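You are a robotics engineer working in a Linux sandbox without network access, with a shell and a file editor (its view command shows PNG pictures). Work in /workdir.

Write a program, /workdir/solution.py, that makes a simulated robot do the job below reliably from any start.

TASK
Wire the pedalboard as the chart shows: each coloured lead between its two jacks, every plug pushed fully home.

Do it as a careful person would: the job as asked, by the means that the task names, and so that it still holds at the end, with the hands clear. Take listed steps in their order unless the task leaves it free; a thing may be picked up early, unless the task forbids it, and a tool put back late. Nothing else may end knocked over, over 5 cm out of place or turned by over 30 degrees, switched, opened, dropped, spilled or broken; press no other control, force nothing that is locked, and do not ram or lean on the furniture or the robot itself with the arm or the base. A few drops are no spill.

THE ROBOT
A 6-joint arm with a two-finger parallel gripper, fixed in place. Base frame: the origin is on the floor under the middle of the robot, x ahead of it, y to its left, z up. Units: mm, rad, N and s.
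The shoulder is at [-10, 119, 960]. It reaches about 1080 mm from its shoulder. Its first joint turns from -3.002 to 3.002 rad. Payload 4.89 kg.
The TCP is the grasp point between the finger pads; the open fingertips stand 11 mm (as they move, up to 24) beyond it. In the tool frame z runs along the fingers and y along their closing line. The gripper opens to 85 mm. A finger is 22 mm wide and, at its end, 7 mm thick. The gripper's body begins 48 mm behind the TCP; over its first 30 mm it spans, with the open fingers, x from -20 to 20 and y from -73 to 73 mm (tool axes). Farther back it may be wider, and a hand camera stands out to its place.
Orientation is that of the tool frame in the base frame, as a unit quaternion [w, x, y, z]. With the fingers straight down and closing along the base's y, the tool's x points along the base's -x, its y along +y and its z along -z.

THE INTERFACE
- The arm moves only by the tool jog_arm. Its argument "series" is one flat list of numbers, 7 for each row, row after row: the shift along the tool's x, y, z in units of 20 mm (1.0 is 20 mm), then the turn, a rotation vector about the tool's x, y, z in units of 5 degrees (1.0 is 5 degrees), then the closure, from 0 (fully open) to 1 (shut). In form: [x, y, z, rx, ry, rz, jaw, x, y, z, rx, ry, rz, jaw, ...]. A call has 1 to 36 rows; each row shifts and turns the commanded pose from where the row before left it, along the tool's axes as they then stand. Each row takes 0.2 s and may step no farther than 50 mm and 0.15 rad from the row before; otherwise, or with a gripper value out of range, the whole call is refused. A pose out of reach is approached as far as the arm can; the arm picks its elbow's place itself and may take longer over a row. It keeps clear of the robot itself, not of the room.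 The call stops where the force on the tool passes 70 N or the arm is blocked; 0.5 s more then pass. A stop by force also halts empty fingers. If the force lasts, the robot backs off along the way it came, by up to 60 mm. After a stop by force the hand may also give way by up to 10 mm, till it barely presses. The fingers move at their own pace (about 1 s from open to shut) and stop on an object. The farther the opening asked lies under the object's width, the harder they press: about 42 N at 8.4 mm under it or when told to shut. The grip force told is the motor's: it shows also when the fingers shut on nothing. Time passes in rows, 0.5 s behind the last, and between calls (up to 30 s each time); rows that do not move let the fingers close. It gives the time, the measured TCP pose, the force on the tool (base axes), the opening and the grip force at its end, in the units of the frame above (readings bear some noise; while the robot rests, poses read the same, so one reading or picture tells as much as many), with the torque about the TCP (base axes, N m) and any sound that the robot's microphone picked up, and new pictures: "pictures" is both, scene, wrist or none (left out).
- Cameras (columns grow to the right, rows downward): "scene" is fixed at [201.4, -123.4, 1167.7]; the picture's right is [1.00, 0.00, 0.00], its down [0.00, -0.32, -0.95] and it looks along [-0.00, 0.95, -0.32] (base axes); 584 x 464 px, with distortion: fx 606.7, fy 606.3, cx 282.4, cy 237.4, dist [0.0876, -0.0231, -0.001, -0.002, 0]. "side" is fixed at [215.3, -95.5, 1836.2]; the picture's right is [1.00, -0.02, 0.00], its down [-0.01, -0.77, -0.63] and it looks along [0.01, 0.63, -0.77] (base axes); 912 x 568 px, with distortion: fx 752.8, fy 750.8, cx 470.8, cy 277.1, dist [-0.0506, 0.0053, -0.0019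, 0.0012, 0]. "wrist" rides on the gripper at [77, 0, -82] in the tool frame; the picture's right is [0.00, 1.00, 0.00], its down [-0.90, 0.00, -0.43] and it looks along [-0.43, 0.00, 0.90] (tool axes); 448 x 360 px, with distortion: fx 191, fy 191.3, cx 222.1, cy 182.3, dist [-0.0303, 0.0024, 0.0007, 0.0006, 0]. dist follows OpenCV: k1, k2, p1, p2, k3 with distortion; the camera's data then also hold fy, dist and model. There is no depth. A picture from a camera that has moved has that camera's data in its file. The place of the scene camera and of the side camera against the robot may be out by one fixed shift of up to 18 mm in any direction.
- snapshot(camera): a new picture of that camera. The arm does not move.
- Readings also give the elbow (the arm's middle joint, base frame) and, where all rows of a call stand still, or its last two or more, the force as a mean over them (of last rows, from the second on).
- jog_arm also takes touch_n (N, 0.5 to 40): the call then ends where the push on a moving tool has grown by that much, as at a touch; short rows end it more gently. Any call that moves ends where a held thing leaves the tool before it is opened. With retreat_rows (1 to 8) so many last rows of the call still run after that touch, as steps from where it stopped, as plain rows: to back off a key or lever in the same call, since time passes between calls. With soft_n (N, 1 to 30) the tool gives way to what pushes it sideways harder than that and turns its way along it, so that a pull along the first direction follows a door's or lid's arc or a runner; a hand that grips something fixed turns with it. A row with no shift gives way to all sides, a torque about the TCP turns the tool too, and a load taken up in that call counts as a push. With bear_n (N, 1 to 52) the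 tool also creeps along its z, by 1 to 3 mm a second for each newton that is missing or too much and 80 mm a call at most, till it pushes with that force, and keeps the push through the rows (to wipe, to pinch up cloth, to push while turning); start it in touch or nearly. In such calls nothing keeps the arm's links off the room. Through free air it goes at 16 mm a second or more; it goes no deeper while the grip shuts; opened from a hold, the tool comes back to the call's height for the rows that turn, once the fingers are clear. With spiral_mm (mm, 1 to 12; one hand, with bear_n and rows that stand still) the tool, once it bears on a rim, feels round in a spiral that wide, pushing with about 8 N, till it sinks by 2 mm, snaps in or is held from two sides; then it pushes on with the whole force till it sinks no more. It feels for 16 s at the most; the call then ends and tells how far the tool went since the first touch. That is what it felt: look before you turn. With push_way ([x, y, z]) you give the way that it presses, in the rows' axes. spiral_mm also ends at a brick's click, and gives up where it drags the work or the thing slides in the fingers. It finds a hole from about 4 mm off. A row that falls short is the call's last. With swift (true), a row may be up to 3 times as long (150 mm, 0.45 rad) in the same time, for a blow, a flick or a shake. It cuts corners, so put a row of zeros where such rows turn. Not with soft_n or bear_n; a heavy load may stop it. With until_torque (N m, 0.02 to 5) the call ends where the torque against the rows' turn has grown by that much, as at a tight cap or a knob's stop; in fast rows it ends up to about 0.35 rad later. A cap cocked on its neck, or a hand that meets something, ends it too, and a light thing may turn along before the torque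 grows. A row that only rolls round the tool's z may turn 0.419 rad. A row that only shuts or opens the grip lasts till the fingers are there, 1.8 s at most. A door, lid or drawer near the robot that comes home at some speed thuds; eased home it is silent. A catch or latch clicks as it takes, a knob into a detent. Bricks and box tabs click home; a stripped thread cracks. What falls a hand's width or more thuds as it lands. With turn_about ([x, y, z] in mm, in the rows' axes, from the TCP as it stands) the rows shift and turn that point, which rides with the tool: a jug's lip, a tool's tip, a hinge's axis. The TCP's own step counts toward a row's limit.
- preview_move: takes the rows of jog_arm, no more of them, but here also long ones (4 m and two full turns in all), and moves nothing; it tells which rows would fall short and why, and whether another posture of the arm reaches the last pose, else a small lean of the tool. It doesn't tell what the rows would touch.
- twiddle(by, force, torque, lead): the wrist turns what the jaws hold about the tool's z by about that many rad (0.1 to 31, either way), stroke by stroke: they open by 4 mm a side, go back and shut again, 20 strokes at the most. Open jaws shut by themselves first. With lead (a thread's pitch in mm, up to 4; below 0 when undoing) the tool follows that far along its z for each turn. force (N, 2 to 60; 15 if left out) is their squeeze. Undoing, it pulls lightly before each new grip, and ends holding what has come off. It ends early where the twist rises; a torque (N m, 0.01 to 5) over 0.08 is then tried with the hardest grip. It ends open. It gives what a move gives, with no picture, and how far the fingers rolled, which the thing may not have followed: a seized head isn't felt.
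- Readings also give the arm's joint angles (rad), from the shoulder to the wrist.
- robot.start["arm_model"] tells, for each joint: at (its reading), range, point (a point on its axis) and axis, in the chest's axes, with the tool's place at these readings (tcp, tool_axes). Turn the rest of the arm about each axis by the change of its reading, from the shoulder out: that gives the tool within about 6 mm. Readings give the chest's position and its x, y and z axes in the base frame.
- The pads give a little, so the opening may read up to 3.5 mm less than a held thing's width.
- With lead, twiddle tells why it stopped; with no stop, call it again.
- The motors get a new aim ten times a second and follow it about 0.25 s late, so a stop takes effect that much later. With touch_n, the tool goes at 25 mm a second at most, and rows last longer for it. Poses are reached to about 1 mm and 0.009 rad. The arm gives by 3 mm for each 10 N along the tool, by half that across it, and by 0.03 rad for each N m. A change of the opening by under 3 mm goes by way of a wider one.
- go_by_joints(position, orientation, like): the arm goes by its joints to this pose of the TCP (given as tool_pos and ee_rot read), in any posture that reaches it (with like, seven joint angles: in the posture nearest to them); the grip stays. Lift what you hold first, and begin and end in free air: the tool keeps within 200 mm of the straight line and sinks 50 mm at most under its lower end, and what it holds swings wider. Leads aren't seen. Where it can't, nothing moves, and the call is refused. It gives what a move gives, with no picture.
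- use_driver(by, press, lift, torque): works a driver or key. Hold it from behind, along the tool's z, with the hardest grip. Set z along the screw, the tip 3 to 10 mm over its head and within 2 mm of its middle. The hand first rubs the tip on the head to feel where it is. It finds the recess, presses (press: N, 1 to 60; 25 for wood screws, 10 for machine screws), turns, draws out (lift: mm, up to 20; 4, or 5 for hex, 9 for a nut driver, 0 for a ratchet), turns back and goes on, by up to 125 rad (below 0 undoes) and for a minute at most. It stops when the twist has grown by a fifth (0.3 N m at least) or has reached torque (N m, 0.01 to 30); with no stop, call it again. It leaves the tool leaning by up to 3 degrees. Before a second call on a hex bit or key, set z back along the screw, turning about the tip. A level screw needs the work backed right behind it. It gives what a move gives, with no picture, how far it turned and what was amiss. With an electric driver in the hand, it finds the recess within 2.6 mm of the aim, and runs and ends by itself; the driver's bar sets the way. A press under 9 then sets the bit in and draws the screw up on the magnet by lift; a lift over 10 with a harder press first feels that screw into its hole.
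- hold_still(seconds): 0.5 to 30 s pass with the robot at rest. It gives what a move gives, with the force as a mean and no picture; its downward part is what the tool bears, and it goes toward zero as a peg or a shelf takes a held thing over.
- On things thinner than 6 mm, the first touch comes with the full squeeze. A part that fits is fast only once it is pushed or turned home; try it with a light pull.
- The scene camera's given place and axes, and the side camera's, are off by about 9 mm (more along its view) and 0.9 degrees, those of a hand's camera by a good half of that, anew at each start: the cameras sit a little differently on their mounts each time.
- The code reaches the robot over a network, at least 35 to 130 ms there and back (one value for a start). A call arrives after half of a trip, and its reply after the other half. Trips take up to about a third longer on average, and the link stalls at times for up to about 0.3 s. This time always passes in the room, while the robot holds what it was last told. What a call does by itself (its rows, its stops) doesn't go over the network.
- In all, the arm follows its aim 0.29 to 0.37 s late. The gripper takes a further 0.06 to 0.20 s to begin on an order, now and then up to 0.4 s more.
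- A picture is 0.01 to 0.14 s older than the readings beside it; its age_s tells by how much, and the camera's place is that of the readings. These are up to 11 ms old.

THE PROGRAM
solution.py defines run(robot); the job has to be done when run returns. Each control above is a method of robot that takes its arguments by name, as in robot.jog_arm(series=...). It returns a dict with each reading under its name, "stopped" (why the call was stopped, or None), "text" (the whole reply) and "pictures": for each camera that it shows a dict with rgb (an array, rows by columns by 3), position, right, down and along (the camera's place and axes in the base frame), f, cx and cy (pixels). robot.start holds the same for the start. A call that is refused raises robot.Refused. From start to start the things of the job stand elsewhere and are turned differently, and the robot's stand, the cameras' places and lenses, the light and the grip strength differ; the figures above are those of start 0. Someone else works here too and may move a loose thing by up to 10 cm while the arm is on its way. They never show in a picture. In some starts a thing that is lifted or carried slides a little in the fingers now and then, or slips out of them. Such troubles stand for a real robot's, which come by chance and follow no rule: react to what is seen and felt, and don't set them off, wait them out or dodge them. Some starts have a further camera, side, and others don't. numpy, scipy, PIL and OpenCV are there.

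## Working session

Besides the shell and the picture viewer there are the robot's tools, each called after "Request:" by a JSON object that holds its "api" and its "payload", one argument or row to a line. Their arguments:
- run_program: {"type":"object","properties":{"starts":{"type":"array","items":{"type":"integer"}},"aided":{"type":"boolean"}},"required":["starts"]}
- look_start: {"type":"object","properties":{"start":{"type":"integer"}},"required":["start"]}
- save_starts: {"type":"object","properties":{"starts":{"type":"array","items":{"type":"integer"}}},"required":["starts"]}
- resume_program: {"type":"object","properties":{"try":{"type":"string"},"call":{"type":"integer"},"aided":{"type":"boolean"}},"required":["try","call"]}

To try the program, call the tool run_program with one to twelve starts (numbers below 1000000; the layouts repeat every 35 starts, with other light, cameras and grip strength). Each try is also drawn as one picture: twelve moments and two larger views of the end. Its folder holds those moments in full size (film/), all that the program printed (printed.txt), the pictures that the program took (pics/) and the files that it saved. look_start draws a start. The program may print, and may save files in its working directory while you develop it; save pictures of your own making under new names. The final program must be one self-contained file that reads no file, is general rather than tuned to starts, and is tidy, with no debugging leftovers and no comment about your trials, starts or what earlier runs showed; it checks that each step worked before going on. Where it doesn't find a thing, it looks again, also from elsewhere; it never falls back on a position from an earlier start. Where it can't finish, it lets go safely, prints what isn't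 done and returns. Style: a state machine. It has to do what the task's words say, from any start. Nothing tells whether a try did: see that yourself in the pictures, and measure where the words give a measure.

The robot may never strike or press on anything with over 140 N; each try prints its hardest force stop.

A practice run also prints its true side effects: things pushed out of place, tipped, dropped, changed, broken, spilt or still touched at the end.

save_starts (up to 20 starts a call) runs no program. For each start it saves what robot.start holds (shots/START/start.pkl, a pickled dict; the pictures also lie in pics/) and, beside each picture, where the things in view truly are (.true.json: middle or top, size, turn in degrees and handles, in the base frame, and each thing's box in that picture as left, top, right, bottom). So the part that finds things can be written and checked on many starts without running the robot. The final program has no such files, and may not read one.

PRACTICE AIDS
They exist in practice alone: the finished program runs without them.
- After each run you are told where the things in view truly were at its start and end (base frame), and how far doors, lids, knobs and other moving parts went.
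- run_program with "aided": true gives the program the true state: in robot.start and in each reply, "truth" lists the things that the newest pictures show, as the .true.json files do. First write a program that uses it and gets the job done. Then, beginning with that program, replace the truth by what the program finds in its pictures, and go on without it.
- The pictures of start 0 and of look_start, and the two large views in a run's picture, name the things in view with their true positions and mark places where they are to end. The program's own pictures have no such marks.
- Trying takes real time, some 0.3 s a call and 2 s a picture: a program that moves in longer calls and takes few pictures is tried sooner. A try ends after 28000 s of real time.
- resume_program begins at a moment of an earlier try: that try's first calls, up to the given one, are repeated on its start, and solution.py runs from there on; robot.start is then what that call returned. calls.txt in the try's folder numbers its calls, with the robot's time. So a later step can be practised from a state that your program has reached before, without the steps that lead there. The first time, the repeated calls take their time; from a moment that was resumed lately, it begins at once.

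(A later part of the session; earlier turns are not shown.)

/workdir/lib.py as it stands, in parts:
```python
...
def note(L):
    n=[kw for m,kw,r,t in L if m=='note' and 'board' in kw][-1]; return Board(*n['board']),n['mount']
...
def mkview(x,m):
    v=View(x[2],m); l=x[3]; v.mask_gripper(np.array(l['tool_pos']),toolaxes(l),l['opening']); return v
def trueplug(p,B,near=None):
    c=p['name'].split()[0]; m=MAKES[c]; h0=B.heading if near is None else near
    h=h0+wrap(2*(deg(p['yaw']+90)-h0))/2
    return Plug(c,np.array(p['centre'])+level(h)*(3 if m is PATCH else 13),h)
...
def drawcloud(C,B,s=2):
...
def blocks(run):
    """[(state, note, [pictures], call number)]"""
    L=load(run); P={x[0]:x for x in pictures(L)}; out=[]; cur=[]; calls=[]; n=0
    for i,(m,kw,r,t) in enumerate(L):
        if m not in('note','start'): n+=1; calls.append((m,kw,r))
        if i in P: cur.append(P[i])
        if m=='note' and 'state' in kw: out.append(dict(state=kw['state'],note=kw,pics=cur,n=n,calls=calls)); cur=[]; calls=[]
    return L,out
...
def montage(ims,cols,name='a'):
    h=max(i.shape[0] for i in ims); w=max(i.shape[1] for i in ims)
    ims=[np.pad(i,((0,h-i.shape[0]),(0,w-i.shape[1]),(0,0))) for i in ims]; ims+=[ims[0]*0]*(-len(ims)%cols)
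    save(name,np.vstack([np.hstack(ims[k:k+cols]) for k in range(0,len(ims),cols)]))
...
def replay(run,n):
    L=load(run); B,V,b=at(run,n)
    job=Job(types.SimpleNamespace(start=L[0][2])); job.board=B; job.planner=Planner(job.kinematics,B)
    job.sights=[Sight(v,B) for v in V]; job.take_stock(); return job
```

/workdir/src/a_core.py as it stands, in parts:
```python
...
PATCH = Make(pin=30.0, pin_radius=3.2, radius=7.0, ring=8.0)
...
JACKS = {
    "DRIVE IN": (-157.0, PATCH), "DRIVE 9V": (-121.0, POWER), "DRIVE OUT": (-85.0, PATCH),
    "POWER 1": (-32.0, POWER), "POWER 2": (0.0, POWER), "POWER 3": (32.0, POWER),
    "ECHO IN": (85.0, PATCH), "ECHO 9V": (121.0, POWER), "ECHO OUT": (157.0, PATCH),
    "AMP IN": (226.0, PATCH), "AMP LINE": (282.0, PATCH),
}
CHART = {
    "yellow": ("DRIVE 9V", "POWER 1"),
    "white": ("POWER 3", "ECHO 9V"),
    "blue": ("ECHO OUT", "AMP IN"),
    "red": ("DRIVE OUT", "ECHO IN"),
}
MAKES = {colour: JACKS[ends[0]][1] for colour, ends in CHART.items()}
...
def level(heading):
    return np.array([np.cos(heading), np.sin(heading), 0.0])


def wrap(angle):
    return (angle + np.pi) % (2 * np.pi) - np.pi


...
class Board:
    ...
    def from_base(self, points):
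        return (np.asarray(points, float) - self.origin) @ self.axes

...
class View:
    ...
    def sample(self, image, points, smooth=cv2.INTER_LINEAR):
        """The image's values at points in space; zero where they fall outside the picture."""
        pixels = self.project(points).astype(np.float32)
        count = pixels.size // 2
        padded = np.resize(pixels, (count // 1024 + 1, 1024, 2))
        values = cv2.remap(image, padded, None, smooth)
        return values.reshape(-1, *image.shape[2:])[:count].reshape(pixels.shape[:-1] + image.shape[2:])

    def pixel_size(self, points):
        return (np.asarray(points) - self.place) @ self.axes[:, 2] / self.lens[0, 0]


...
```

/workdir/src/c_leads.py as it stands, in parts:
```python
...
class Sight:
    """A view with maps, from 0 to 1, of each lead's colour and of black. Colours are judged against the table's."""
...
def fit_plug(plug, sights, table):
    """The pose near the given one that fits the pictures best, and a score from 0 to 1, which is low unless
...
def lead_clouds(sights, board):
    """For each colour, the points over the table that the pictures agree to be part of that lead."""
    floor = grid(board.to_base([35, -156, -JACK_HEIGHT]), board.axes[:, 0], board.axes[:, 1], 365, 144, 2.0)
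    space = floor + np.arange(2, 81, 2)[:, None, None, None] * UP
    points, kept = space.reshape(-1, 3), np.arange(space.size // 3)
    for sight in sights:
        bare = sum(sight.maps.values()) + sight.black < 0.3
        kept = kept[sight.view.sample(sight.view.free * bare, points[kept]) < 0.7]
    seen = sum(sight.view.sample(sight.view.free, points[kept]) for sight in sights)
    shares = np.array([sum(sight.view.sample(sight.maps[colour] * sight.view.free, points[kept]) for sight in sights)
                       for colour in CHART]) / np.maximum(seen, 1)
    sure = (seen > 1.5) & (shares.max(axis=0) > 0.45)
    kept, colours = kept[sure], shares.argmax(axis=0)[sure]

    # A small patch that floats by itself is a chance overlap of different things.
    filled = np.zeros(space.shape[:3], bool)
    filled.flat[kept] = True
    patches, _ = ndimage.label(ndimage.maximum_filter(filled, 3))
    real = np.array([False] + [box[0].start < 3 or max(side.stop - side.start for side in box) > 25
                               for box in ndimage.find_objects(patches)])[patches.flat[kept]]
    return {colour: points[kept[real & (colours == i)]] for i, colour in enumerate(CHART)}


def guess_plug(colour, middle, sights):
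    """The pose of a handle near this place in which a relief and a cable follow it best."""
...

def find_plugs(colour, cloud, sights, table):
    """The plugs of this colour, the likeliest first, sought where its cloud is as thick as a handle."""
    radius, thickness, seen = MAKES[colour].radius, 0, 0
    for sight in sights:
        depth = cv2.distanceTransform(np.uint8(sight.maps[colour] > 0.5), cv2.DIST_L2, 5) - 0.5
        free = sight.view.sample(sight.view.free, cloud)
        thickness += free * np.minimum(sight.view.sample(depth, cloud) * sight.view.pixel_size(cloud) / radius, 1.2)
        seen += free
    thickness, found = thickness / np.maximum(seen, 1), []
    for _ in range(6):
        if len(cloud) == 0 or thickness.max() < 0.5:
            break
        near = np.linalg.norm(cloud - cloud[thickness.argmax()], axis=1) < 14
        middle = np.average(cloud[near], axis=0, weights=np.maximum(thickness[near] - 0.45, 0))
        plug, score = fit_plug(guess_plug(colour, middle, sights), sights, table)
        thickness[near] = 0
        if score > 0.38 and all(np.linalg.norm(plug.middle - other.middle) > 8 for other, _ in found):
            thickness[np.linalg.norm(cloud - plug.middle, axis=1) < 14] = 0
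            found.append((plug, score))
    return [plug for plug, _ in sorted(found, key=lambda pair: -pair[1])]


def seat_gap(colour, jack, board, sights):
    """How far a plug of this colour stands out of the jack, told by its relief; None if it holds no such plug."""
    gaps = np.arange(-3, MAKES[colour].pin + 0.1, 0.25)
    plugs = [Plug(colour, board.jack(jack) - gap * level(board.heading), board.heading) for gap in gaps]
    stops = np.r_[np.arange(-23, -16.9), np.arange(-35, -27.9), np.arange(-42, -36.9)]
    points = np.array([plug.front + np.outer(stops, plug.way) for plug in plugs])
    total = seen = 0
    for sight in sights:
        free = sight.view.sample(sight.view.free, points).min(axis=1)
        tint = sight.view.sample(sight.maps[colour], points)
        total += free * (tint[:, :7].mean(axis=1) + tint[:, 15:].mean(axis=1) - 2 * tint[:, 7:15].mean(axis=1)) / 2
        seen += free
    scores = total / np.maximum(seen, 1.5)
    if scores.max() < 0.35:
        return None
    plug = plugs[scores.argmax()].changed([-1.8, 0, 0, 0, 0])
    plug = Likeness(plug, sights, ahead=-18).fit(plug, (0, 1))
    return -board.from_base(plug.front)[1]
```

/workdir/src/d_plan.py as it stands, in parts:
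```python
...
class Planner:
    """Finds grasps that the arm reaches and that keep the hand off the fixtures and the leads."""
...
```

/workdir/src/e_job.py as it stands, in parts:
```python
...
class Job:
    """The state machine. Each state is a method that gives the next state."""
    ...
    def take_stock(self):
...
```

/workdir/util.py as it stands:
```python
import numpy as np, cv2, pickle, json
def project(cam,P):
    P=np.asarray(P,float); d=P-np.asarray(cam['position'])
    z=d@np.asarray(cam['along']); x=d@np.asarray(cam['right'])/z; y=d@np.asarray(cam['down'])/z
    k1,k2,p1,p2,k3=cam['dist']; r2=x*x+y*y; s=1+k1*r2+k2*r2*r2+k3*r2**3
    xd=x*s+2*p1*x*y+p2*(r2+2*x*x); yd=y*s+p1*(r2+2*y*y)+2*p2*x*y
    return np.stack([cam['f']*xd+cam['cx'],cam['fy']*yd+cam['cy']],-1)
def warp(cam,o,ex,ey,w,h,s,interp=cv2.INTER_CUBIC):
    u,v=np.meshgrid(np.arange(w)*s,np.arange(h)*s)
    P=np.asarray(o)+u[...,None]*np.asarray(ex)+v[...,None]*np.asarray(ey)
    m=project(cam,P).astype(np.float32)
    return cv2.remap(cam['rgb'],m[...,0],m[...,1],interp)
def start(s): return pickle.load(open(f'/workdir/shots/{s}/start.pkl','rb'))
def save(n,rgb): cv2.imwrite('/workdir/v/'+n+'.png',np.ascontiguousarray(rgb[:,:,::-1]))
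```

```bash
cd /workdir && cat src/d_plan.py
```

```text
# ---------------------------------------------------------------------------------------------- planning

# What the hand keeps clear of, as boxes of the board frame: left, right, front, back, top.
FIXTURES = np.array([[-203, 343, -8, 130, -21], [-177, 177, 0, 130, 25], [-177, 177, 45, 130, 44],
                     [193, 315, 0, 130, 125], [-500, 500, 130, 500, 240], [412, 900, -900, 900, 900]], float)
CABLE = 290.0
TILTS = deg([20, 26, 14, 32, 8, 38])        # of the hand against a plug, the best first
GRIP_BACK = 23.5            # from the handle's front to the fingertips' rear edge


@dataclass(frozen=True)
class Hold:
    """How a plug sits in the fingers."""
    front: np.ndarray           # of its handle, in the tool frame
    tilt: float                 # of the hand, when the plug is level
    about: float = 0.0          # the hand's heading less the plug's: none, or half a turn

    @classmethod
    def usual(cls, make, tilt, about=0.0):
        """The fingertips reach just short of the table that the plug lies on, behind the handle's front."""
        axes = Pose(np.zeros(3), about, tilt).axes
        middle = level(0) * (GRIP_BACK - 11 * np.cos(tilt) if about == 0 else make.handle / 2)
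        return cls([0, 0, 24] + (middle + UP * (make.radius - 0.7 - 11 * abs(np.sin(tilt)))) @ axes, tilt, about)

    @property
    def way(self):
        return level(0) @ Pose(np.zeros(3), self.about, self.tilt).axes

    def pose(self, front, heading, roll=0.0, pitch=0.0):
        tilt = self.tilt + pitch * np.cos(self.about)
        return Pose(front, heading + self.about, tilt, roll).carrying(self.front, front)


@dataclass(frozen=True)
class Move:
    """Takes a plug to a jack or, with no jack, lays it on the table."""
    plug: Plug
    hold: Hold
    grasp: Pose
    opening: float
    cost: float
    slide: np.ndarray | None    # along the table, out from under other leads; None for a plug that is in its jack
    jack: str | None = None
    front: np.ndarray | None = None         # where the handle's front is to be in the end
    roll: float = 0.0


def in_loop(colour, spot, margin):
    """True if this place of the board frame will be under the lead's loop, or within a margin of it."""
    left, right = (JACKS[name][0] for name in CHART[colour])
    half = (right - left) / 2
    bend = -36 - max(CABLE - np.pi * half, 0) / 2
    return np.hypot(spot[0] - left - half, min(spot[1] - bend, 0)) < half + margin


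def spans(colour, other):
    """True if the first lead has to pass over the other one."""
    (left, right), (near, far) = ([JACKS[name][0] for name in CHART[c]] for c in (colour, other))
    return right - left > far - near and (left < near < right or left < far < right)


class Planner:
    """Finds grasps that the arm reaches and that keep the hand off the fixtures and the leads."""

    def __init__(self, kinematics, board):
        self.kinematics, self.board = kinematics, board
        self.failed = []        # grasps that did not work

    def allows(self, pose, opening):
        sections = finger_sections(opening)
        z = np.linspace(sections[0, 0], sections[-1, 0], 24)
        outer, half = (np.interp(-z, -sections[:, 0], sections[:, i]) for i in (2, 3))
        ring = np.array([level(angle) for angle in np.arange(0, 6.28, 0.5)])
        hull = np.vstack([np.column_stack([a * half, b * outer, z]) for a in (-1, 1) for b in (-1, -0.5, 0.5, 1)]
                         + [ring * radius + centre for radius, centre in (
                             (40, [0, 0, -85]), (48, [0, 0, -150]), (62, [0, 0, -230]), (28, [77, 0, -78]))])
        x, y, z = self.board.from_base(pose.place + hull @ pose.axes.T).T[:, :, None]
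        left, right, front, back, top = FIXTURES.T
        return (not np.any((x > left - 1) & (x < right + 1) & (y > front - 1) & (y < back) & (z < top + 1))
                and z.min() > -JACK_HEIGHT - 1 and self.kinematics.reaches(pose, self.board.table))

    @staticmethod
    def snags(pose, opening, clutter):
        """How many points of the clutter the gripper meets on its way down to the pose."""
        sections = finger_sections(opening)
        met = np.zeros(len(clutter), bool)
        for height in np.arange(0, 70, 5):
            x, y, z = ((clutter - pose.place - UP * height) @ pose.axes).T
            inner, outer, half = (np.interp(-z, -sections[:, 0], sections[:, i]) for i in (1, 2, 3))
            met |= (z < sections[0, 0]) & (np.abs(x) < half) & (np.abs(y) < outer)
        return met.sum()

    @staticmethod
    def clutter(plug, clouds):
        """The points of the leads around a plug, without its own."""
        return np.vstack([cloud[(apart > plug.make.radius + 12 * (colour == plug.colour)) & (apart < 130)]
                          for colour, cloud in clouds.items() for apart in [plug.distance(cloud)]])

    def way_out(self, plug, clutter):
        """The slide along the table after which the plug can be lifted without another lead, and its cost."""
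        ahead, left, options = level(plug.heading), level(plug.heading + np.pi / 2), []
        over = clutter[clutter[:, 2] > plug.middle[2] + 3]
        pose = Hold.usual(plug.make, TILTS[0]).pose(plug.front, plug.heading)
        for back in (0, 15, 30, 45):
            for side in (0, -15, 15, -30, 30):
                slide = left * side - ahead * back
                offset = over - plug.front - slide
                covered = np.sum((np.abs(offset @ left) < plug.make.radius + 2) & (offset @ ahead > -45)
                                 & (offset @ ahead < plug.make.pin + 3))
                tip = self.board.from_base(plug.front + slide + ahead * plug.make.pin)
                if not slide.any() or -230 < tip[1] < -14:
                    options.append((2 * covered + self.snags(pose.shifted(slide + UP * 5), 2 * plug.make.radius, over)
                                    + np.linalg.norm(slide) / 5, slide))
        return min(options, key=lambda option: option[0])

    def grasps(self, plug, clouds, tilts, abouts=(0.0,)):
        """The ways to take a loose plug, the best first."""
        clutter, moves = self.clutter(plug, clouds), []
        hindrance, slide = self.way_out(plug, self.clutter(plug, {**clouds, plug.colour: np.zeros((0, 3))}))
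        heading = self.board.heading + wrap(plug.heading - self.board.heading + 1.2) - 1.2
        for about in abouts:
            for rank, tilt in enumerate(tilts):
                hold = Hold.usual(plug.make, tilt, -about * np.sign(heading - self.board.heading + 1.2))
                pose = hold.pose(plug.front, heading, pitch=plug.pitch)
                lowest = (pose.place + np.array([[-11, 0, 24], [11, 0, 24]]) @ pose.axes.T)[:, 2].min()
                pose = pose.shifted(UP * max(self.board.table + 0.7 - lowest, 0))
                for spare in (11, 6):
                    opening = 2 * plug.make.radius + spare
                    failed = sum(15 + 25 * (move.opening == opening) + 25 * (move.hold.tilt == tilt)
                                 for move in self.failed if np.linalg.norm(move.plug.front - plug.front) < 6)
                    cost = self.snags(pose, opening, clutter) + hindrance + failed + 3 * rank + 11 - spare + 5 * about
                    moves.append(Move(plug, hold, pose, opening, cost, slide))
        return (move for move in sorted(moves, key=lambda move: move.cost)
                if all(self.allows(move.grasp.shifted(by), move.opening) for by in (0, slide + UP * 5, UP * 70)))

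    def rolls(self, hold, jack, opening):
        """The rolls of the hand with which it can set a plug in this jack."""
        for roll in deg([0, -10, -20]):
            home = hold.pose(self.board.jack(jack), self.board.heading, roll)
            if self.allows(home, opening) and self.allows(home.shifted(UP * 60), opening):
                yield roll

    def plugging(self, plug, jack, clouds):
        """The best move of a loose plug into the jack, or None."""
        return next((replace(move, jack=jack, front=self.board.jack(jack), roll=roll)
                     for move in self.grasps(plug, clouds, TILTS)
                     for roll in self.rolls(move.hold, jack, move.opening)), None)

    def seating(self, plug, jack, clouds):
        """The best move to push on a plug that is partly in the jack, or None."""
        clutter, opening, moves = self.clutter(plug, clouds), 2 * plug.make.radius + 9, []
        for rank, tilt in enumerate(TILTS):
            hold = Hold.usual(plug.make, tilt)
            for roll in self.rolls(hold, jack, opening):
                pose = hold.pose(plug.front, self.board.heading, roll)
                cost = self.snags(pose, opening, clutter) + 3 * rank + 50 * abs(roll)
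                moves.append(Move(plug, hold, pose, opening, cost, None, jack, self.board.jack(jack), roll))
        return min(moves, key=lambda move: move.cost, default=None)

    def free_spots(self, colour, wish, clouds, later):
        """Places for a handle's front on the table, those first that are clear and near the wished one
        (board frame). The loops of the leads named as later count as taken."""
        points = {name: self.board.from_base(cloud) for name, cloud in clouds.items()}
        spots = []
        for x in np.arange(-260, 321, 10.0):
            for y in np.arange(-150, -64, 15.0):
                crowd = {name: np.sum((np.abs(p[:, 0] - x) < 24) & (p[:, 1] < y + 35) & (p[:, 1] > y - 50))
                         for name, p in points.items()}
                cost = (np.hypot(x - wish[0], y - wish[1]) + sum(crowd.values()) - 0.98 * crowd[colour]
                        + 300 * any(in_loop(name, (x, y - 13), 35) for name in later))
                spots.append((cost, self.board.to_base([x, y, MAKES[colour].radius - JACK_HEIGHT])))
        return [spot for _, spot in sorted(spots, key=lambda pair: pair[0])[:12]]

    def laying(self, plug, spots, clouds):
        """The best move of a loose plug to one of the spots, where it points at the board, or None."""
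        return next((replace(move, front=spot)
                     for move in self.grasps(plug, clouds, deg([20, 10, 30, 0, 40, -15, -30]), (0.0, np.pi))
                     for spot in spots if self.allows(move.hold.pose(spot, self.board.heading), move.opening)), None)
```

```bash
cd /workdir && cat src/e_job.py src/dev.py lib.py tr.sh build.sh; ls runs; df -h . | tail -1
```

```text
# ---------------------------------------------------------------------------------------------- the job

# Poses of the TCP for measuring the jacks: x, y, z in the board frame, then heading and tilt in degrees.
SURVEY = [(0, -75, 85, 0, 30), (30, -55, 45, 0, 38), (120, -90, 55, -30, 35), (-20, -80, 55, 35, 35),
          (0, -110, 110, -90, 0), (120, -130, 40, -180, -45), (-70, -135, 45, -180, -45), (0, -90, 110, 0, 0)]
# Places of the camera for seeing the leads: x, y, z in the board frame, then the hand's tilt in degrees.
SCAN = [(-270, -230, 185, 10), (-200, -115, 175, 5), (-130, -230, 185, 10), (-60, -115, 175, 5), (10, -230, 185, 10),
        (80, -115, 175, 5), (150, -230, 185, 10), (220, -125, 170, 8), (290, -230, 175, 12)]
CAMERA = np.array([77.0, 0.0, -82.0])
CARRY_HEIGHT = 68.0         # of a plug over the table, above the plugs in the jacks
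# Where the pin is tried around a jack: to the right and up.
PECKS = [(0, 0), (0, 2.5), (0, -2.5), (2.2, 0), (-2.2, 0), (0, 5), (0, -5), (2.2, 2.5), (-2.2, 2.5), (2.2, -2.5),
         (-2.2, -2.5)]
MOST_MOVES = 30


class State(Enum):
    LOCATE = auto()
    SURVEY = auto()
    SCAN = auto()
    CHOOSE = auto()
    APPROACH = auto()
    GRASP = auto()
    LAY = auto()
    CARRY = auto()
    ENTER = auto()
    PRESS = auto()
    PUT_BACK = auto()
    RELEASE = auto()
    PARK = auto()
    DONE = auto()


class Job:
    """The state machine. Each state is a method that gives the next state."""

    def __init__(self, robot):
        self.robot, self.hand, self.kinematics = robot, Hand(robot), Kinematics(robot.start)
        self.board = self.planner = self.move = self.hold = None
        self.sights, self.clouds, self.loose, self.gaps = [], {}, {}, {}
        self.snapped, self.pushes = set(), Counter()
        self.moves = self.blind_scans = self.scans = 0

    def run(self):
        state = State.LOCATE
        while state is not State.DONE:
            state = getattr(self, state.name.lower())()

    def locate(self):
        hand = self.hand
        board = sight_board(View(self.robot.start["pictures"]["scene"]))
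        place = board.to_base([0, -110, 230])
        hand.go(Pose(place + UP * max(0, hand.place[2] - place[2]), board.heading, deg(10)), rest=2)
        self.board = sight_board(hand.look())
        return State.SURVEY

    def survey(self):
        hand, board, sightings = self.hand, self.board, []
        for x, y, z, heading, tilt in SURVEY:
            pose = Pose(board.to_base([x, y, z]), board.heading + deg(heading), deg(tilt))
            if not self.kinematics.reaches(pose, board.table):
                continue
            hand.go(pose, rest=2)
            view = hand.look()
            if not sightings:
                board = align_board(view, board)
            sightings.append((view.picture, find_jacks(view, board, 7.0)))
            board, hand.mount, misfit = calibrate(sightings, board, hand.mount)
        self.board, self.planner = board, Planner(self.kinematics, board)
        return State.SCAN

    def scan(self):
        """Looks over the table and the jacks from several places."""
        hand, board = self.hand, self.board
        hand.closure, self.sights = 0.0, []
        aside = np.array([(0, 0, 0), (35, 25, -25), (-35, -20, 15)])[self.blind_scans % 3]
        for x, y, z, tilt in SCAN[::1 if board.from_base(hand.place)[0] < 20 else -1]:
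            for ease in range(6):
                camera = board.to_base(aside + [x - 10 * ease, y - 15 * ease, z - 5 * ease])
                pose = Pose(camera, board.heading, deg(tilt + 4 * ease)).carrying(CAMERA, camera)
                if self.planner.allows(pose, FULL_OPENING):
                    hand.go(pose, step=45, rest=2)
                    self.sights.append(Sight(hand.look(), board))
                    break
        self.take_stock()
        return State.CHOOSE

    def take_stock(self):
        board = self.board
        self.clouds = lead_clouds(self.sights, board)
        for colour, jacks in CHART.items():
            self.gaps.update({jack: seat_gap(colour, jack, board, self.sights) for jack in jacks})
            taken = [board.jack(jack) for jack in jacks if self.gaps[jack] is not None]
            plugs = [plug for plug in find_plugs(colour, self.clouds[colour], self.sights, board.table)
                     if board.from_base(plug.middle)[2] < -12
                     or all(np.linalg.norm(plug.front - jack) > 32 for jack in taken)]
            self.loose[colour] = sorted(plugs[:2 - len(taken)], key=lambda plug: board.from_base(plug.middle)[0])

    def is_home(self, jack):
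        gap = self.gaps.get(jack)
        return gap is not None and gap < (2.0 if jack in self.snapped else 1.0) and (jack in self.snapped or self.pushes[jack] > 1)

    def open_jacks(self, colour):
        return [jack for jack in CHART[colour] if self.gaps.get(jack) is None]

    def in_the_way(self, colour):
        """The other leads that have a plug where this lead's loop is to be."""
        return [other for other in CHART if other != colour and not spans(colour, other) and
                any(in_loop(colour, self.board.from_base(plug.middle), 12) for plug in self.loose[other])]

    def choose(self):
        pending = [colour for colour in CHART if self.open_jacks(colour)]
        unseated = [jack for jack in self.gaps if self.gaps[jack] is not None and not self.is_home(jack)]
        if not pending + unseated or self.moves >= MOST_MOVES:
            return State.PARK
        if unseated:
            jack = unseated[0]
            plug = Plug(LEAD_AT[jack], self.board.jack(jack) - level(self.board.heading) * self.gaps[jack], self.board.heading)
            self.move = self.planner.seating(plug, jack, self.clouds)
            self.moves += 1
            return State.GRASP
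        colour = min(pending, key=lambda name: len(self.open_jacks(name)) if not any(
            spans(name, other) for other in pending) else 3)
        self.move = None
        if len(self.open_jacks(colour)) == 2:
            for other in self.in_the_way(colour)[:1]:
                if self.in_the_way(other) or any(spans(other, name) for name in pending):
                    self.move = self.clearing(other, colour)
                else:
                    colour = other
        self.move = self.move or self.plugging(colour)
        if self.move is None:
            self.blind_scans += 1
            return State.SCAN if self.blind_scans < 3 else State.PARK
        self.blind_scans = 0
        self.moves += 1
        return State.APPROACH

    def spots(self, colour, wish):
        later = [name for name in CHART if name != colour and (spans(colour, name) or not self.open_jacks(name))]
        return self.planner.free_spots(colour, wish, self.clouds, later)

    def clearing(self, colour, owner):
        """The next move that takes a lead sideways out of the place of another one's loop."""
        left, right = (JACKS[name][0] for name in CHART[owner])
        side = -1 if JACKS[CHART[colour][0]][0] < right and spans(colour, owner) else 1
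        near = left - 55 if side < 0 else right + 55
        plugs = self.loose[colour][::-side]
        wishes = [near + side * 62, near][-len(plugs):]
        for plug, wish in zip(plugs, wishes):
            x, y, _ = self.board.from_base(plug.front)
            if (wish - x) * side > 15:
                return self.planner.laying(plug, self.spots(colour, (wish, np.clip(y, -120, -80))), self.clouds)
        return None

    def plugging(self, colour):
        """The next move for this lead. Of two loose plugs that one goes first which leads away from the other."""
        plugs, jacks = self.loose[colour], self.open_jacks(colour)
        if len(plugs) < len(jacks):
            return None
        options = []
        for i, (plug, jack) in enumerate(zip(plugs, jacks)):
            apart = (self.board.from_base(plugs[-1 - i].middle)[0] - JACKS[jack][0]) * (1 - 2 * i)
            exposed = len(plugs) == 2 and any(in_loop(name, self.board.from_base(plugs[1 - i].middle), 45)
                                              for name in CHART if not self.open_jacks(name))
            move = self.planner.plugging(plug, jack, self.clouds)
            if move:
                options.append((move.cost - 0.5 * min(apart, 150) + 60 * exposed, move))
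        if options:
            return min(options, key=lambda option: option[0])[1]
        for plug, jack in zip(plugs, jacks):
            move = self.planner.laying(plug, self.spots(colour, (JACKS[jack][0], -100)), self.clouds)
            if move:
                return move
        return None

    def approach(self):
        """Goes over the plug and makes sure, from close by, that it still lies there."""
        hand, move = self.hand, self.move
        hand.closure = 1 - move.opening / FULL_OPENING
        over = move.grasp.shifted(UP * 70 - level(move.grasp.heading) * 10)
        hand.go(replace(over, place=np.r_[over.place[:2], max(over.place[2], hand.place[2] - 20)]))
        hand.go(over, rest=2)
        sight = Sight(hand.look(), self.board)
        if Likeness(move.plug, [sight]).overlap(move.plug) < 0.3:
            self.planner.failed.append(move)
            return State.SCAN
        plug, _ = fit_plug(move.plug, self.sights + [sight], self.board.table)
        self.move = (self.planner.plugging(plug, move.jack, self.clouds) if move.jack else
                     self.planner.laying(plug, [move.front], self.clouds)) or move
        return State.GRASP

    def grasp(self):
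        hand, move = self.hand, self.move
        hand.closure = 1 - move.opening / FULL_OPENING
        hand.go(move.grasp.shifted(UP * 70))
        hand.go(move.grasp.shifted(UP * 12), step=12, rest=1)
        hand.settle(move.grasp.place + UP * 12, 0.8)
        hand.shift(UP * (move.grasp.place[2] - hand.place[2]), step=2, touch_n=4, rest=1)
        if hand.place[2] - move.grasp.place[2] > move.plug.make.radius - 2:
            self.planner.failed.append(move)
            return State.RELEASE
        hand.grip(0)
        hand.look()
        if abs(hand.opening - 2 * move.plug.make.radius) > 1.5:
            self.planner.failed.append(move)
            return State.RELEASE
        self.hold = replace(move.hold, front=(move.plug.front - hand.place) @ hand.axes * [1, 0, 1])
        if move.slide is None:
            return State.PRESS
        if move.slide.any():
            hand.shift(UP * 4)
            hand.shift(move.slide, step=8)
        hand.shift(UP * (self.board.table + CARRY_HEIGHT - move.plug.front[2]), step=15, rest=1)
        hand.look()
        return State.CARRY if move.jack else State.LAY

    @property
    def holding(self):
        return self.hand.opening > 2 * self.move.plug.make.radius - 3

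    def lay(self):
        hand, front = self.hand, self.move.front
        down = self.hold.pose(front, self.board.heading)
        hand.go(down.shifted(UP * (self.board.table + CARRY_HEIGHT - front[2])), step=20)
        hand.go(down.shifted(UP * 10), step=12)
        hand.go(down.shifted(UP * 0.5), step=2, touch_n=3)
        return State.RELEASE

    def carry(self):
        hand, move, way = self.hand, self.move, level(self.board.heading)
        mouth = self.hold.pose(move.front - way * move.plug.make.pin, self.board.heading, move.roll)
        hand.go(mouth.shifted(UP * (CARRY_HEIGHT - JACK_HEIGHT) - way * 14), step=20)
        hand.go(mouth.shifted(-way * 5), step=10, rest=2)
        hand.look()
        return State.ENTER if self.holding else State.RELEASE

    def tip(self):
        """Where the pin's tip is taken to be, from the jack, in the board's axes."""
        tip = self.hand.place + self.hand.axes @ (self.hold.front + self.hold.way * self.move.plug.make.pin)
        return (tip - self.move.front) @ self.board.axes

    def enter(self):
        """Feels the pin into the jack."""
        hand, axes = self.hand, self.board.axes
        for right, up in PECKS:
            hand.shift(axes[:, 1] * (-4 - self.tip()[1]), step=5)
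            hand.settle(hand.place + axes @ (np.array([right, -4, up]) - self.tip()), 0.5, axes[:, 1])
            hand.shift(axes[:, 1] * (7 - self.tip()[1]), step=1.2, touch_n=5)
            if self.tip()[1] > 3.5:
                return State.PRESS
        return State.PUT_BACK

    def press(self):
        """Pushes until the plug is heard to snap home."""
        hand, way, pin = self.hand, level(self.board.heading), self.move.plug.make.pin
        hand.sounds = ""
        self.snapped.discard(self.move.jack)
        self.pushes[self.move.jack] += 1
        for _ in range(3):
            hand.shift(way * (pin + 8 - self.tip()[1]), step=1.2, touch_n=19)
            if "snap" in hand.sounds:
                self.snapped.add(self.move.jack)
                break
        hand.look()
        if self.move.jack not in self.snapped and self.pushes[self.move.jack] > 2:
            self.pushes[self.move.jack] = 0
            return State.PUT_BACK
        return State.RELEASE

    def put_back(self):
        """Lays the plug down again, to take it anew."""
        hand, colour = self.hand, self.move.plug.colour
        hand.shift(level(self.board.heading) * (-14 - self.tip()[1]), step=5)
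        hand.shift(UP * (CARRY_HEIGHT - JACK_HEIGHT), step=10)
        self.move = replace(self.move, front=self.spots(colour, (JACKS[self.move.jack][0], -110))[0], jack=None)
        return State.LAY

    def release(self):
        hand = self.hand
        hand.shift(hand.place - hand.aim)
        hand.grip(self.move.opening)
        hand.shift(UP * max(self.board.origin[2] + 80 - hand.place[2], 10) - level(hand.pose.heading) * 10, step=15)
        return State.SCAN

    def park(self):
        self.hand.go(Pose(self.board.to_base([0, -170, 200]), self.board.heading, deg(10)))
        return State.DONE


def run(robot):
    Job(robot).run()


# ------------------------------------------------------------------ development wrapper
import pickle as _pickle, time as _time, traceback as _tb
class _Rec:
    def __init__(s, robot):
        s._r = robot; s.start = robot.start; s.Refused = robot.Refused; s.log = [('start', {}, robot.start, None)]; s.tag = None
    def __getattr__(s, name):
        f = getattr(s._r, name)
        def g(**kw):
            r = f(**kw); s.log.append((name, kw, r, s.tag)); return r
        return g
_T = []
def _p(job, p):
    b = job.board.from_base(p.middle)
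    return f"{p.colour[0]}({b[0]:.0f},{b[1]:.0f},{b[2]+42:.0f},h{np.degrees(wrap(p.heading-job.board.heading)):.0f},p{np.degrees(p.pitch):.0f})"
def _wrapstate(name):
    f = getattr(Job, name)
    def g(job):
        rec = job.robot; rec.tag = name; n0 = len(rec.log)
        nxt = f(job); h = job.hand; m = job.move; t = ''
        if name == 'survey': rec.log.append(('note', dict(board=(job.board.origin, job.board.yaw), mount=h.mount), {}, None))
        if name == 'scan': t = ' '.join(_p(job, p) for c in job.loose for p in job.loose[c]) + ' ' + ' '.join(f'{k[0]}{k.split()[1][0]}={v:.1f}' for k, v in job.gaps.items() if v is not None)
        if name in ('choose', 'approach') and m: t = f"{_p(job, m.plug)} -> {m.jack or job.board.from_base(m.front).round()} tilt {np.degrees(m.hold.tilt):.0f} about {m.hold.about:.0f} roll {np.degrees(m.roll):.0f} open {m.opening} cost {m.cost:.0f}" + (f' slide {(m.slide @ job.board.axes).round()[:2]}' if m.slide is not None and m.slide.any() else '')
        if name == 'grasp': t = f"open {h.opening} grip {h.reply['grip_force']} dfront {(job.hold.front - m.hold.front).round(1) if job.hold else None}"
        if name in ('carry', 'enter', 'press') and job.hold: t = f"tip {job.tip().round(1)} F {(h.force @ job.board.axes).round(1)} open {h.opening} calls {len(rec.log)-n0} {h.sounds if name == 'press' else ''}"
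        rec.log.append(('note', dict(state=name, next=nxt.name, text=t, hold=job.hold and vars(job.hold), jack=m and m.jack, plug=m and vars(m.plug)), {}, None))
        _T.append(f"[{sum(1 for e in rec.log[1:] if e[0] != 'note')}] {name}>{nxt.name.lower()} {t}")
        return nxt
    setattr(Job, name, g)
for _s in State:
    if hasattr(Job, _s.name.lower()): _wrapstate(_s.name.lower())
_run = run
def run(robot):
    rec = _Rec(robot); _T.clear()
    try: _run(rec)
    except Exception: _T.append(_tb.format_exc()); print(_T[-1][-700:])
    _pickle.dump(rec.log, open('log.pkl', 'wb')); open('trace.txt', 'w').write('\n'.join(_T) + '\n')
    print('moves', sum('choose>approach' in t for t in _T), 'snaps', sum('snap' in t for t in _T))
import pickle, numpy as np, cv2, os
src='\n'.join(open('/workdir/src/'+f).read() for f in sorted(os.listdir('/workdir/src')) if f[0] in 'abcde' and f[1]=='_')
exec(compile(src,'solution','exec'),globals())
from util import save
np.set_printoptions(suppress=True,linewidth=160,precision=2)
def load(run): return pickle.load(open(f'/workdir/runs/{run}/log.pkl','rb'))
def pictures(L):
    """(index, tag, corrected picture, last reading, truth)"""
    p0=L[0][2]['pictures']['wrist']; ax=lambda p:np.column_stack([p['right'],p['down'],p['along']])
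    off=ax(p0).T@(np.array(p0['position'])-L[0][2]['tool_pos']); out=[]; last=L[0][2]
    for i,(m,kw,r,t) in enumerate(L):
        if 'tool_pos' in r: last=r
        if m=='snapshot' and 'wrist' in r['pictures']:
            p=dict(r['pictures']['wrist']); p['position']=np.array(last['tool_pos'])+ax(p)@off
            out.append((i,t,p,last,r.get('truth')))
    return out
def note(L):
    n=[kw for m,kw,r,t in L if m=='note' and 'board' in kw][-1]; return Board(*n['board']),n['mount']
def scanviews(run,tag='scan'):
    L=load(run); B,m=note(L); P=[x for x in pictures(L) if x[1]==tag]
    T={}
    for x in P:
        for t in x[4] or []:
            if t['name'].endswith('plug'): T[(t['name'],tuple(t['centre']))]=t
    return B,[mkview(x,m) for x in P],list(T.values())
S7=[1,3,7,10,12,15,16,21,29,34]
def ortho(v,B,img=None,z=4,step=1.0):
    return v.sample(v.rgb if img is None else img,grid(B.to_base([50,-120,z-42]),B.axes[:,0],-B.axes[:,1],330,140,step))

def toolaxes(l):
    w,x,y,z=l['ee_rot']; return Rotation.from_quat([x,y,z,w]).as_matrix()
def mkview(x,m):
    v=View(x[2],m); l=x[3]; v.mask_gripper(np.array(l['tool_pos']),toolaxes(l),l['opening']); return v
def trueplug(p,B,near=None):
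    c=p['name'].split()[0]; m=MAKES[c]; h0=B.heading if near is None else near
    h=h0+wrap(2*(deg(p['yaw']+90)-h0))/2
    return Plug(c,np.array(p['centre'])+level(h)*(3 if m is PATCH else 13),h)
COL={'red':(255,0,0),'blue':(40,110,255),'yellow':(255,230,0),'white':(255,255,255)}
def drawcloud(C,B,s=2):
    im=np.zeros((380*s,740*s,3),np.uint8)
    for c,p in C.items():
        q=B.from_base(p); q=q[np.argsort(q[:,2])]
        for x,y,z in q:
            col=tuple(int(k*min(1,0.35+(z+42)/20)) for k in COL[c])
            cv2.rectangle(im,(int((x+330)*s),int(-y*s)),(int((x+332)*s)-1,int((-y+2)*s)-1),col,-1)
            cv2.rectangle(im,(int((x+330)*s),int((375-z-42)*s)),(int((x+332)*s)-1,int((377-z-42)*s)-1),col,-1)
    return im
def blocks(run):
    """[(state, note, [pictures], call number)]"""
    L=load(run); P={x[0]:x for x in pictures(L)}; out=[]; cur=[]; calls=[]; n=0
    for i,(m,kw,r,t) in enumerate(L):
        if m not in('note','start'): n+=1; calls.append((m,kw,r))
        if i in P: cur.append(P[i])
        if m=='note' and 'state' in kw: out.append(dict(state=kw['state'],note=kw,pics=cur,n=n,calls=calls)); cur=[]; calls=[]
    return L,out
def at(run,n,state=None):
    L,Bk=blocks(run); B,m=note(L)
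    b=[b for b in Bk if b['n']==n and (b['pics'] or state) and (state is None or b['state']==state)][0]
    return B,[mkview(x,m) for x in b['pics']],b
def bright(im,g=1.45): return np.clip(im*g,0,255).astype(np.uint8)
def montage(ims,cols,name='a'):
    h=max(i.shape[0] for i in ims); w=max(i.shape[1] for i in ims)
    ims=[np.pad(i,((0,h-i.shape[0]),(0,w-i.shape[1]),(0,0))) for i in ims]; ims+=[ims[0]*0]*(-len(ims)%cols)
    save(name,np.vstack([np.hstack(ims[k:k+cols]) for k in range(0,len(ims),cols)]))
import types
def replay(run,n):
    L=load(run); B,V,b=at(run,n)
    job=Job(types.SimpleNamespace(start=L[0][2])); job.board=B; job.planner=Planner(job.kinematics,B)
    job.sights=[Sight(v,B) for v in V]; job.take_stock(); return job
#!/bin/bash
# compact trace: only changed plugs in scans, one line per move
python - "$@" <<'PY'
import sys,re
for run in sys.argv[1].split(','):
    print('==',run); prev=[]; line=''; n0=int(sys.argv[2]) if len(sys.argv)>2 else 0
    def near(a,b):
        A,B=[list(map(int,re.findall(r'-?\d+',x))) for x in (a,b)]
        return a[0]==b[0] and max(abs(p-q) for p,q in zip(A,B))<=3
    out=[]
    for l in open(f'/workdir/runs/{run}/trace.txt'):
        m=re.match(r'\[(\d+)\] (\w+)>(\w+) ?(.*)',l)
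        if not m: out.append(l.rstrip()); continue
        n,a,b,t=m.groups(); t=re.sub(r' +',' ',t).replace('[ ','[').replace(' ]',']').replace('. ',' ').replace('.]',']')
        if a=='scan':
            P=re.findall(r'\w\([^)]*\)',t); G=[g for g in t.split() if '=' in g]
            s=f"[{n}] S{len(P)}+{len(G)} "+' '.join(p for p in P if not any(near(p,q) for q in prev))+' '+' '.join(g for g in G if float(g.split('=')[1])>0.5); prev=P
            if int(n)>=n0: out.append(s)
        elif int(n)<n0 or not out: continue
        elif a=='choose': out[-1]+=' | '+(t.replace('tilt ','t').replace(' about 0','').replace(' about -0','').replace(' roll 0','').replace('open ','o').replace('cost ','c').replace('.0','') if b in('approach','grasp') else b)
        elif a=='approach': out[-1]+='' if b=='grasp' else ' MOVED'
        elif a=='grasp':
            d=re.search(r'open (\S+) grip (\S+) dfront (.*)',t); out[-1]+=f" | G{d[1]} {d[3] if b!='release' else 'FAIL'}"
        elif a in('carry',): out[-1]+='' if b=='enter' else f' {a}>{b} {t}'
        elif a=='enter': out[-1]+=' | E'+re.search(r'calls (\d+)',t)[1]+('' if b=='press' else '>'+b)
        elif a=='press': out[-1]+=' P'+re.search(r'calls (\d+)',t)[1]+' '+re.search(r'tip \[\S+ (\S+)',t)[1]+(' snap' if 'snap' in t else ' NOSNAP')+('' if b=='release' else '>'+b)
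        elif a not in('locate','survey','lay','release','park'): out[-1]+=f' {a}>{b} {t}'
    print('\n'.join(out))
PY
#!/bin/bash
cd /workdir
python - <<'PY'
import re
s=''
for f in ('a_core','b_board','c_leads','d_plan','e_job'): s+=open(f'/workdir/src/{f}.py').read().strip('\n')+'\n\n\n'
open('/workdir/solution.py','w').write(s.rstrip('\n')+'\n')
PY
[ "$1" = final ] || cat src/dev.py >> solution.py
python -m py_compile solution.py && wc -l solution.py
003_start5
004_start5
005_start5
006_start0
006_start5
007_start1
007_start10
007_start12
007_start15
007_start16
007_start21
007_start29
007_start3
007_start34
007_start7
008_start0
008_start3
009_start16
009_start2
009_start4
009_start7
/dev/vda        252G  2.6G   79G   4% /
```

```bash
cd /workdir && cat > t1.py <<'E'
from lib import *
ims=[]
for run,n in (('009_start2',280),('009_start4',270),('009_start7',36)):
    job=replay(run,n)
    print(run,{c:len(p) for c,p in job.clouds.items()},{c:[job.board.from_base(p.middle).round() for p in job.loose[c]] for c in job.loose})
    ims.append(drawcloud(job.clouds,job.board,1))
montage(ims,2)
E
python t1.py; ./tr.sh 009_start2,009_start4
```

```text
009_start2 {'yellow': 4976, 'white': 2156, 'blue': 4837, 'red': 2859} {'yellow': [], 'white': [], 'blue': [], 'red': [array([-245.,  -86.,  -35.]), array([-184.,  -88.,  -35.])]}
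009_start4 {'yellow': 4888, 'white': 569, 'blue': 5309, 'red': 3093} {'yellow': [], 'white': [], 'blue': [], 'red': [array([-245., -101.,  -35.]), array([-185.,  -91.,  -35.])]}
009_start7 {'yellow': 4880, 'white': 1808, 'blue': 6485, 'red': 2096} {'yellow': [array([  19., -122.,  -36.])], 'white': [array([113., -64., -36.]), array([140., -85., -36.])], 'blue': [], 'red': [array([-209., -100.,  -35.]), array([-155.,  -73.,  -35.])]}
== 009_start2
[36] S6+0 y(-40,-82,6,h3,p0) y(20,-80,6,h3,p0) w(79,-143,6,h28,p0) w(133,-116,6,h28,p0) r(-164,-73,7,h4,p0) r(-105,-68,7,h5,p0)  | r(-164,-73,7,h4,p0) -> [-240 -75 -35] t20 o25 c0 | G14.1 [-1 0 -0.1]
[74] S6+0 r(-244,-86,7,h14,p0) r(-112,-69,7,h-22,p0)  | r(-112,-69,7,h-22,p0) -> [-180 -75 -35] t20 o25 c0 | G13.9 [0.7 -0 -0.7]
[111] S6+0 r(-245,-86,7,h10,p0) r(-184,-87,7,h1,p0)  | y(-40,-82,6,h3,p0) -> DRIVE 9V t20 o22 c0 | G11.0 [0.9 0 -0.1] | E3 P2 10.1 snap
[152] S5+1 y(17,-75,6,h-44,p0)  | y(17,-75,6,h-44,p0) -> POWER 1 t20 o22 c0 | G10.6 [0.2 0 0.1] | E4 P2 10.4 snap
[195] S5+2 b(214,-162,7,h30,p0)  | w(79,-143,6,h28,p0) -> POWER 3 t8 o22 c14 | G10.9 [1.3 0 0.5] | E5 P2 11.2 snap
[237] S3+3 w(146,-94,6,h-46,p0)  | w(146,-94,6,h-46,p0) -> ECHO 9V t20 o22 c0 | G10.8 [1.3 -0 0.2] | E6 P2 10.3 snap
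[280] S2+4   | scan
[298] S2+4   | scan
[316] S3+4 b(213,-161,7,h30,p0)  | park
== 009_start4
[36] S6+0 y(-37,-84,6,h-1,p0) y(23,-86,6,h-1,p0) w(111,-53,6,h1,p0) w(171,-54,6,h1,p0) r(-175,-104,7,h15,p0) r(-118,-89,7,h15,p0)  | r(-175,-104,7,h15,p0) -> [-240 -90 -35] t20 o25 c0 | G14.2 [-0.5 -0 1.3]
[72] S6+0 r(-244,-102,7,h10,p0) r(-124,-88,7,h-21,p0)  | r(-124,-88,7,h-21,p0) -> [-180 -75 -35] t20 o25 c0 | G14.0 [-1 0 0]
[107] S6+0 r(-245,-101,7,h14,p0) r(-185,-91,7,h5,p0)  | y(-37,-84,6,h-1,p0) -> DRIVE 9V t20 o22 c0 | G10.9 [-0.2 0 -0.5] | E3 P2 12.3 snap
[148] S5+1 y(23,-82,6,h-50,p0)  | y(23,-82,6,h-50,p0) -> POWER 1 t20 o22 c0 | G10.8 [-0.3 -0 0.6] | E3 P2 12 snap
[188] S4+2   | w(111,-53,6,h1,p0) -> POWER 3 t20 o22 c0 | G10.8 [0.1 -0 -0.3] | E3 P2 11.9 snap
[230] S3+3 w(169,-53,6,h-37,p0)  | w(169,-53,6,h-37,p0) -> ECHO 9V t20 o22 c0 | G10.9 [1.5 0 -0.2] | E2 P2 11.2 snap
[270] S2+4   | scan
[288] S2+4   | scan
[306] S3+4 b(263,-58,7,h2,p0)  | park
```

View /workdir/v/a.png

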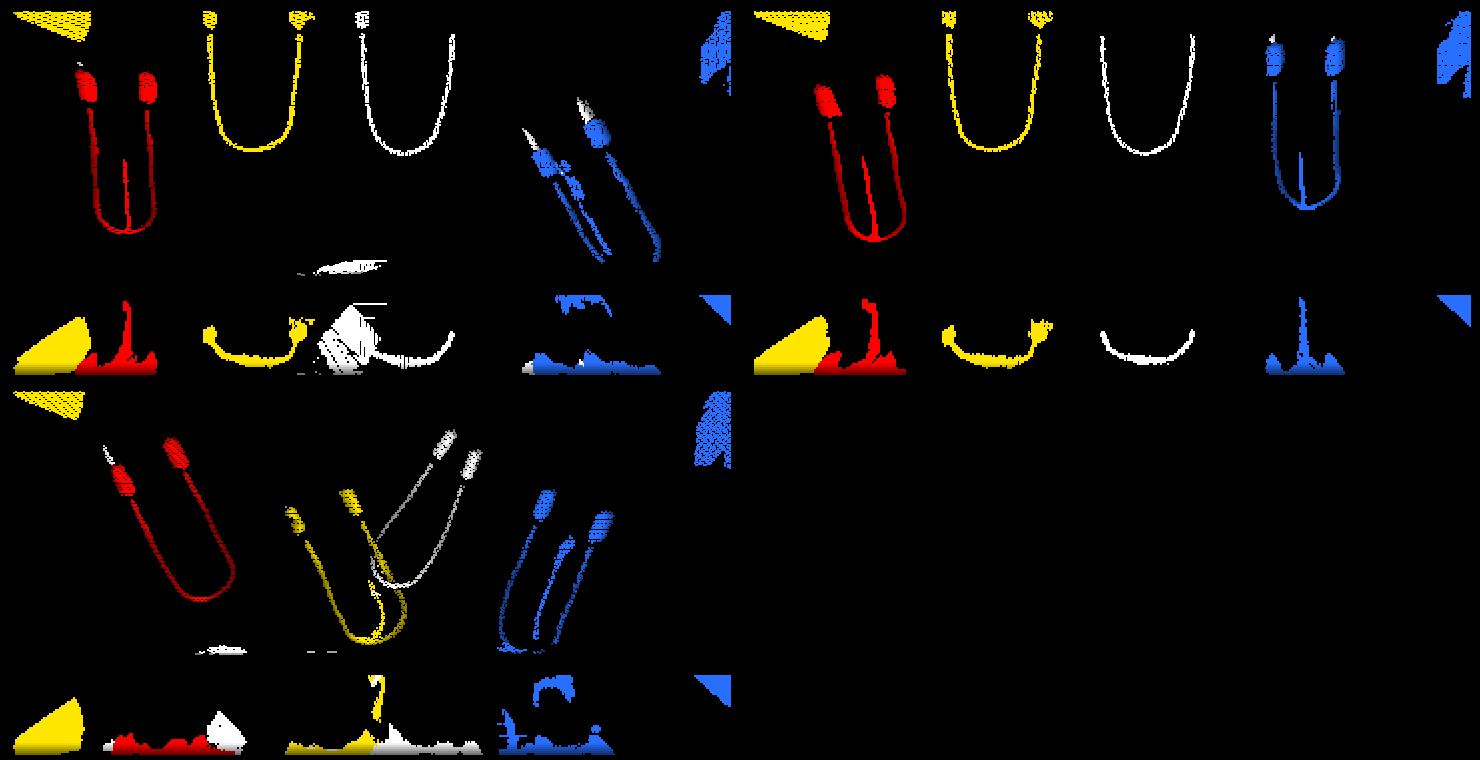

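```bash
cd /workdir && python - <<'E'
import re
p='src/c_leads.py'; s=open(p).read()
s=s.replace('''    sure = (seen > 1.5) & (shares.max(axis=0) > 0.45)
''','''    low = points[kept, 2] < board.table + 21
    sure = (seen > np.where(low, 1.5, 2.5)) & (shares.max(axis=0) > 0.45)
''')
old=s[s.index('def find_plugs'):s.index('def seat_gap')]
new='''def find_plugs(colour, cloud, sights, table):
    """The plugs of this colour, the likeliest first, sought where its cloud is just as thick as a handle."""
    thickness, seen = 0, 0
    for sight in sights:
        view = sight.view
        depth = cv2.distanceTransform(np.uint8(sight.maps[colour] > 0.5), cv2.DIST_L2, 5) - 0.5
        here, around = (view.sample(image, cloud) * view.pixel_size(cloud) / MAKES[colour].radius
                        for image in (depth, cv2.dilate(depth, np.ones((31, 31)))))
        free = view.sample(view.free, cloud)
        thickness += free * np.minimum(here, 1.2) * (around < 2.5)
        seen += free
    thickness, found = thickness / np.maximum(seen, 1), []
    for _ in range(8):
        if len(cloud) == 0 or thickness.max() < 0.5:
            break
        near = np.linalg.norm(cloud - cloud[thickness.argmax()], axis=1) < 14
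        middle = np.average(cloud[near], axis=0, weights=np.maximum(thickness[near] - 0.45, 0))
        plug, score = fit_plug(guess_plug(colour, middle, sights), sights, table)
        thickness[near] = 0
        if score > 0.38 and all(np.linalg.norm(plug.middle - other.middle) > 8 for other, _ in found):
            thickness[np.linalg.norm(cloud - plug.middle, axis=1) < 14] = 0
            found.append((plug, score))
    return [plug for plug, _ in sorted(found, key=lambda pair: -pair[1])]


'''
s=s.replace(old,new); open(p,'w').write(s)
E
cat > reg.py <<'E'
from lib import *
import sys,time
from multiprocessing import Pool
cv2.setNumThreads(1)
def truths(b):
    T={}
    for x in b['pics']:
        for t in x[4] or []:
            if t['name'].endswith('plug'):
                if not any(k[0]==t['name'] and np.linalg.norm(np.array(k[1])-t['centre'])<3 for k in T): T[(t['name'],tuple(t['centre']))]=t
    return list(T.values())
def one(run):
    L,Bk=blocks(run); B,m=note(L); out=[]; errs=[]; nsc=0; t0=time.process_time()
    for b in Bk:
        if b['state']!='scan': continue
        nsc+=1
        job=Job(types.SimpleNamespace(start=L[0][2])); job.board=B; job.planner=Planner(job.kinematics,B)
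        job.sights=[Sight(mkview(x,m),B) for x in b['pics']]; job.take_stock()
        T=truths(b); used=set(); msg=[]
        for t in T:
            c=t['name'].split()[0]; q=B.from_base(t['centre'])
            j=[j for j in CHART[c] if abs(q[0]-JACKS[j][0])<4 and abs(q[2])<4 and q[1]>-35]
            if j:
                g=job.gaps[j[0]]; tg=-q[1]-(3 if MAKES[c] is PATCH else 13); used.add(j[0])
                if g is None: msg.append(f'GAPMISS {j[0]} true {tg:.1f}')
                elif abs(g-tg)>1.8: msg.append(f'gap {j[0]} {g:.1f} true {tg:.1f}')
                continue
            best=None
            for p in job.loose[c]:
                ctr=p.front-p.way*(3 if p.make is PATCH else 13); d=ctr-t['centre']
                if np.linalg.norm(d)<8: best=(p,d)
            if best is None: msg.append(f'MISS {c} {q.round()} yaw {t["yaw"]:.0f}'); continue
            p,d=best; used.add(id(p)); tp=trueplug(t,B,p.heading)
            e=[d@level(p.heading),d@level(p.heading+np.pi/2),d[2],np.degrees(wrap(p.heading-tp.heading))]; errs.append(e)
            if np.abs(e[:3]).max()>3 or abs(e[3])>8: msg.append(f'off {c} {q.round()} {np.round(e,1)}')
        for c in CHART:
            for p in job.loose[c]:
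                if id(p) not in used: msg.append(f'FALSE {c} {B.from_base(p.middle).round()}')
        for j,g in job.gaps.items():
            if g is not None and j not in used: msg.append(f'FALSEGAP {j} {g:.1f}')
        if msg: out.append(f'  [{b["n"]}] '+'; '.join(msg))
    errs=np.array(errs)
    return '\n'.join([f'{run} scans {nsc} cpu/scan {(time.process_time()-t0)/nsc:.1f} mean {errs.mean(0)} sd {errs.std(0)}']+out)
if __name__=='__main__':
    runs=sorted(r for r in os.listdir('runs') if any(r.startswith(a) for a in sys.argv[1:]))
    with Pool(2) as P:
        for s in P.imap(one,runs): print(s,flush=True)
E
OMP_NUM_THREADS=1 OPENBLAS_NUM_THREADS=1 python reg.py 008 009
```

```text
008_start0 scans 17 cpu/scan 3.5 mean [ 0.19 -0.33  0.18  0.85] sd [0.46 0.58 0.25 1.03]
008_start3 scans 11 cpu/scan 3.6 mean [ 0.42 -0.39  0.15  0.85] sd [0.27 0.75 0.23 1.36]
  [70] MISS white [ -14. -112.  -37.] yaw -7
  [134] MISS white [ -15. -112.  -37.] yaw -7
  [222] gap DRIVE 9V -1.7 true 0.8
  [258] gap DRIVE 9V -1.3 true 0.8
  [294] gap DRIVE 9V -1.5 true 0.8
  [331] gap DRIVE 9V -1.5 true 0.8
  [370] gap DRIVE 9V -1.6 true 0.8
009_start16 scans 13 cpu/scan 4.7 mean [-0.15 -0.3   0.08  0.02] sd [0.28 0.42 0.3  0.81]
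009_start2 scans 9 cpu/scan 4.2 mean [-0.31 -0.11  0.12  0.84] sd [0.52 0.43 0.26 0.97]
009_start4 scans 9 cpu/scan 4.2 mean [ 0.16 -0.54  0.11  0.62] sd [0.43 0.52 0.26 1.04]
009_start7 scans 15 cpu/scan 4.2 mean [ 0.31  0.   -0.12  0.63] sd [0.26 0.4  0.29 0.53]
  [484] MISS red [ -90. -117.  -35.] yaw 67
  [502] MISS red [ -90. -117.  -35.] yaw 67
  [520] MISS red [ -90. -117.  -35.] yaw 67
```

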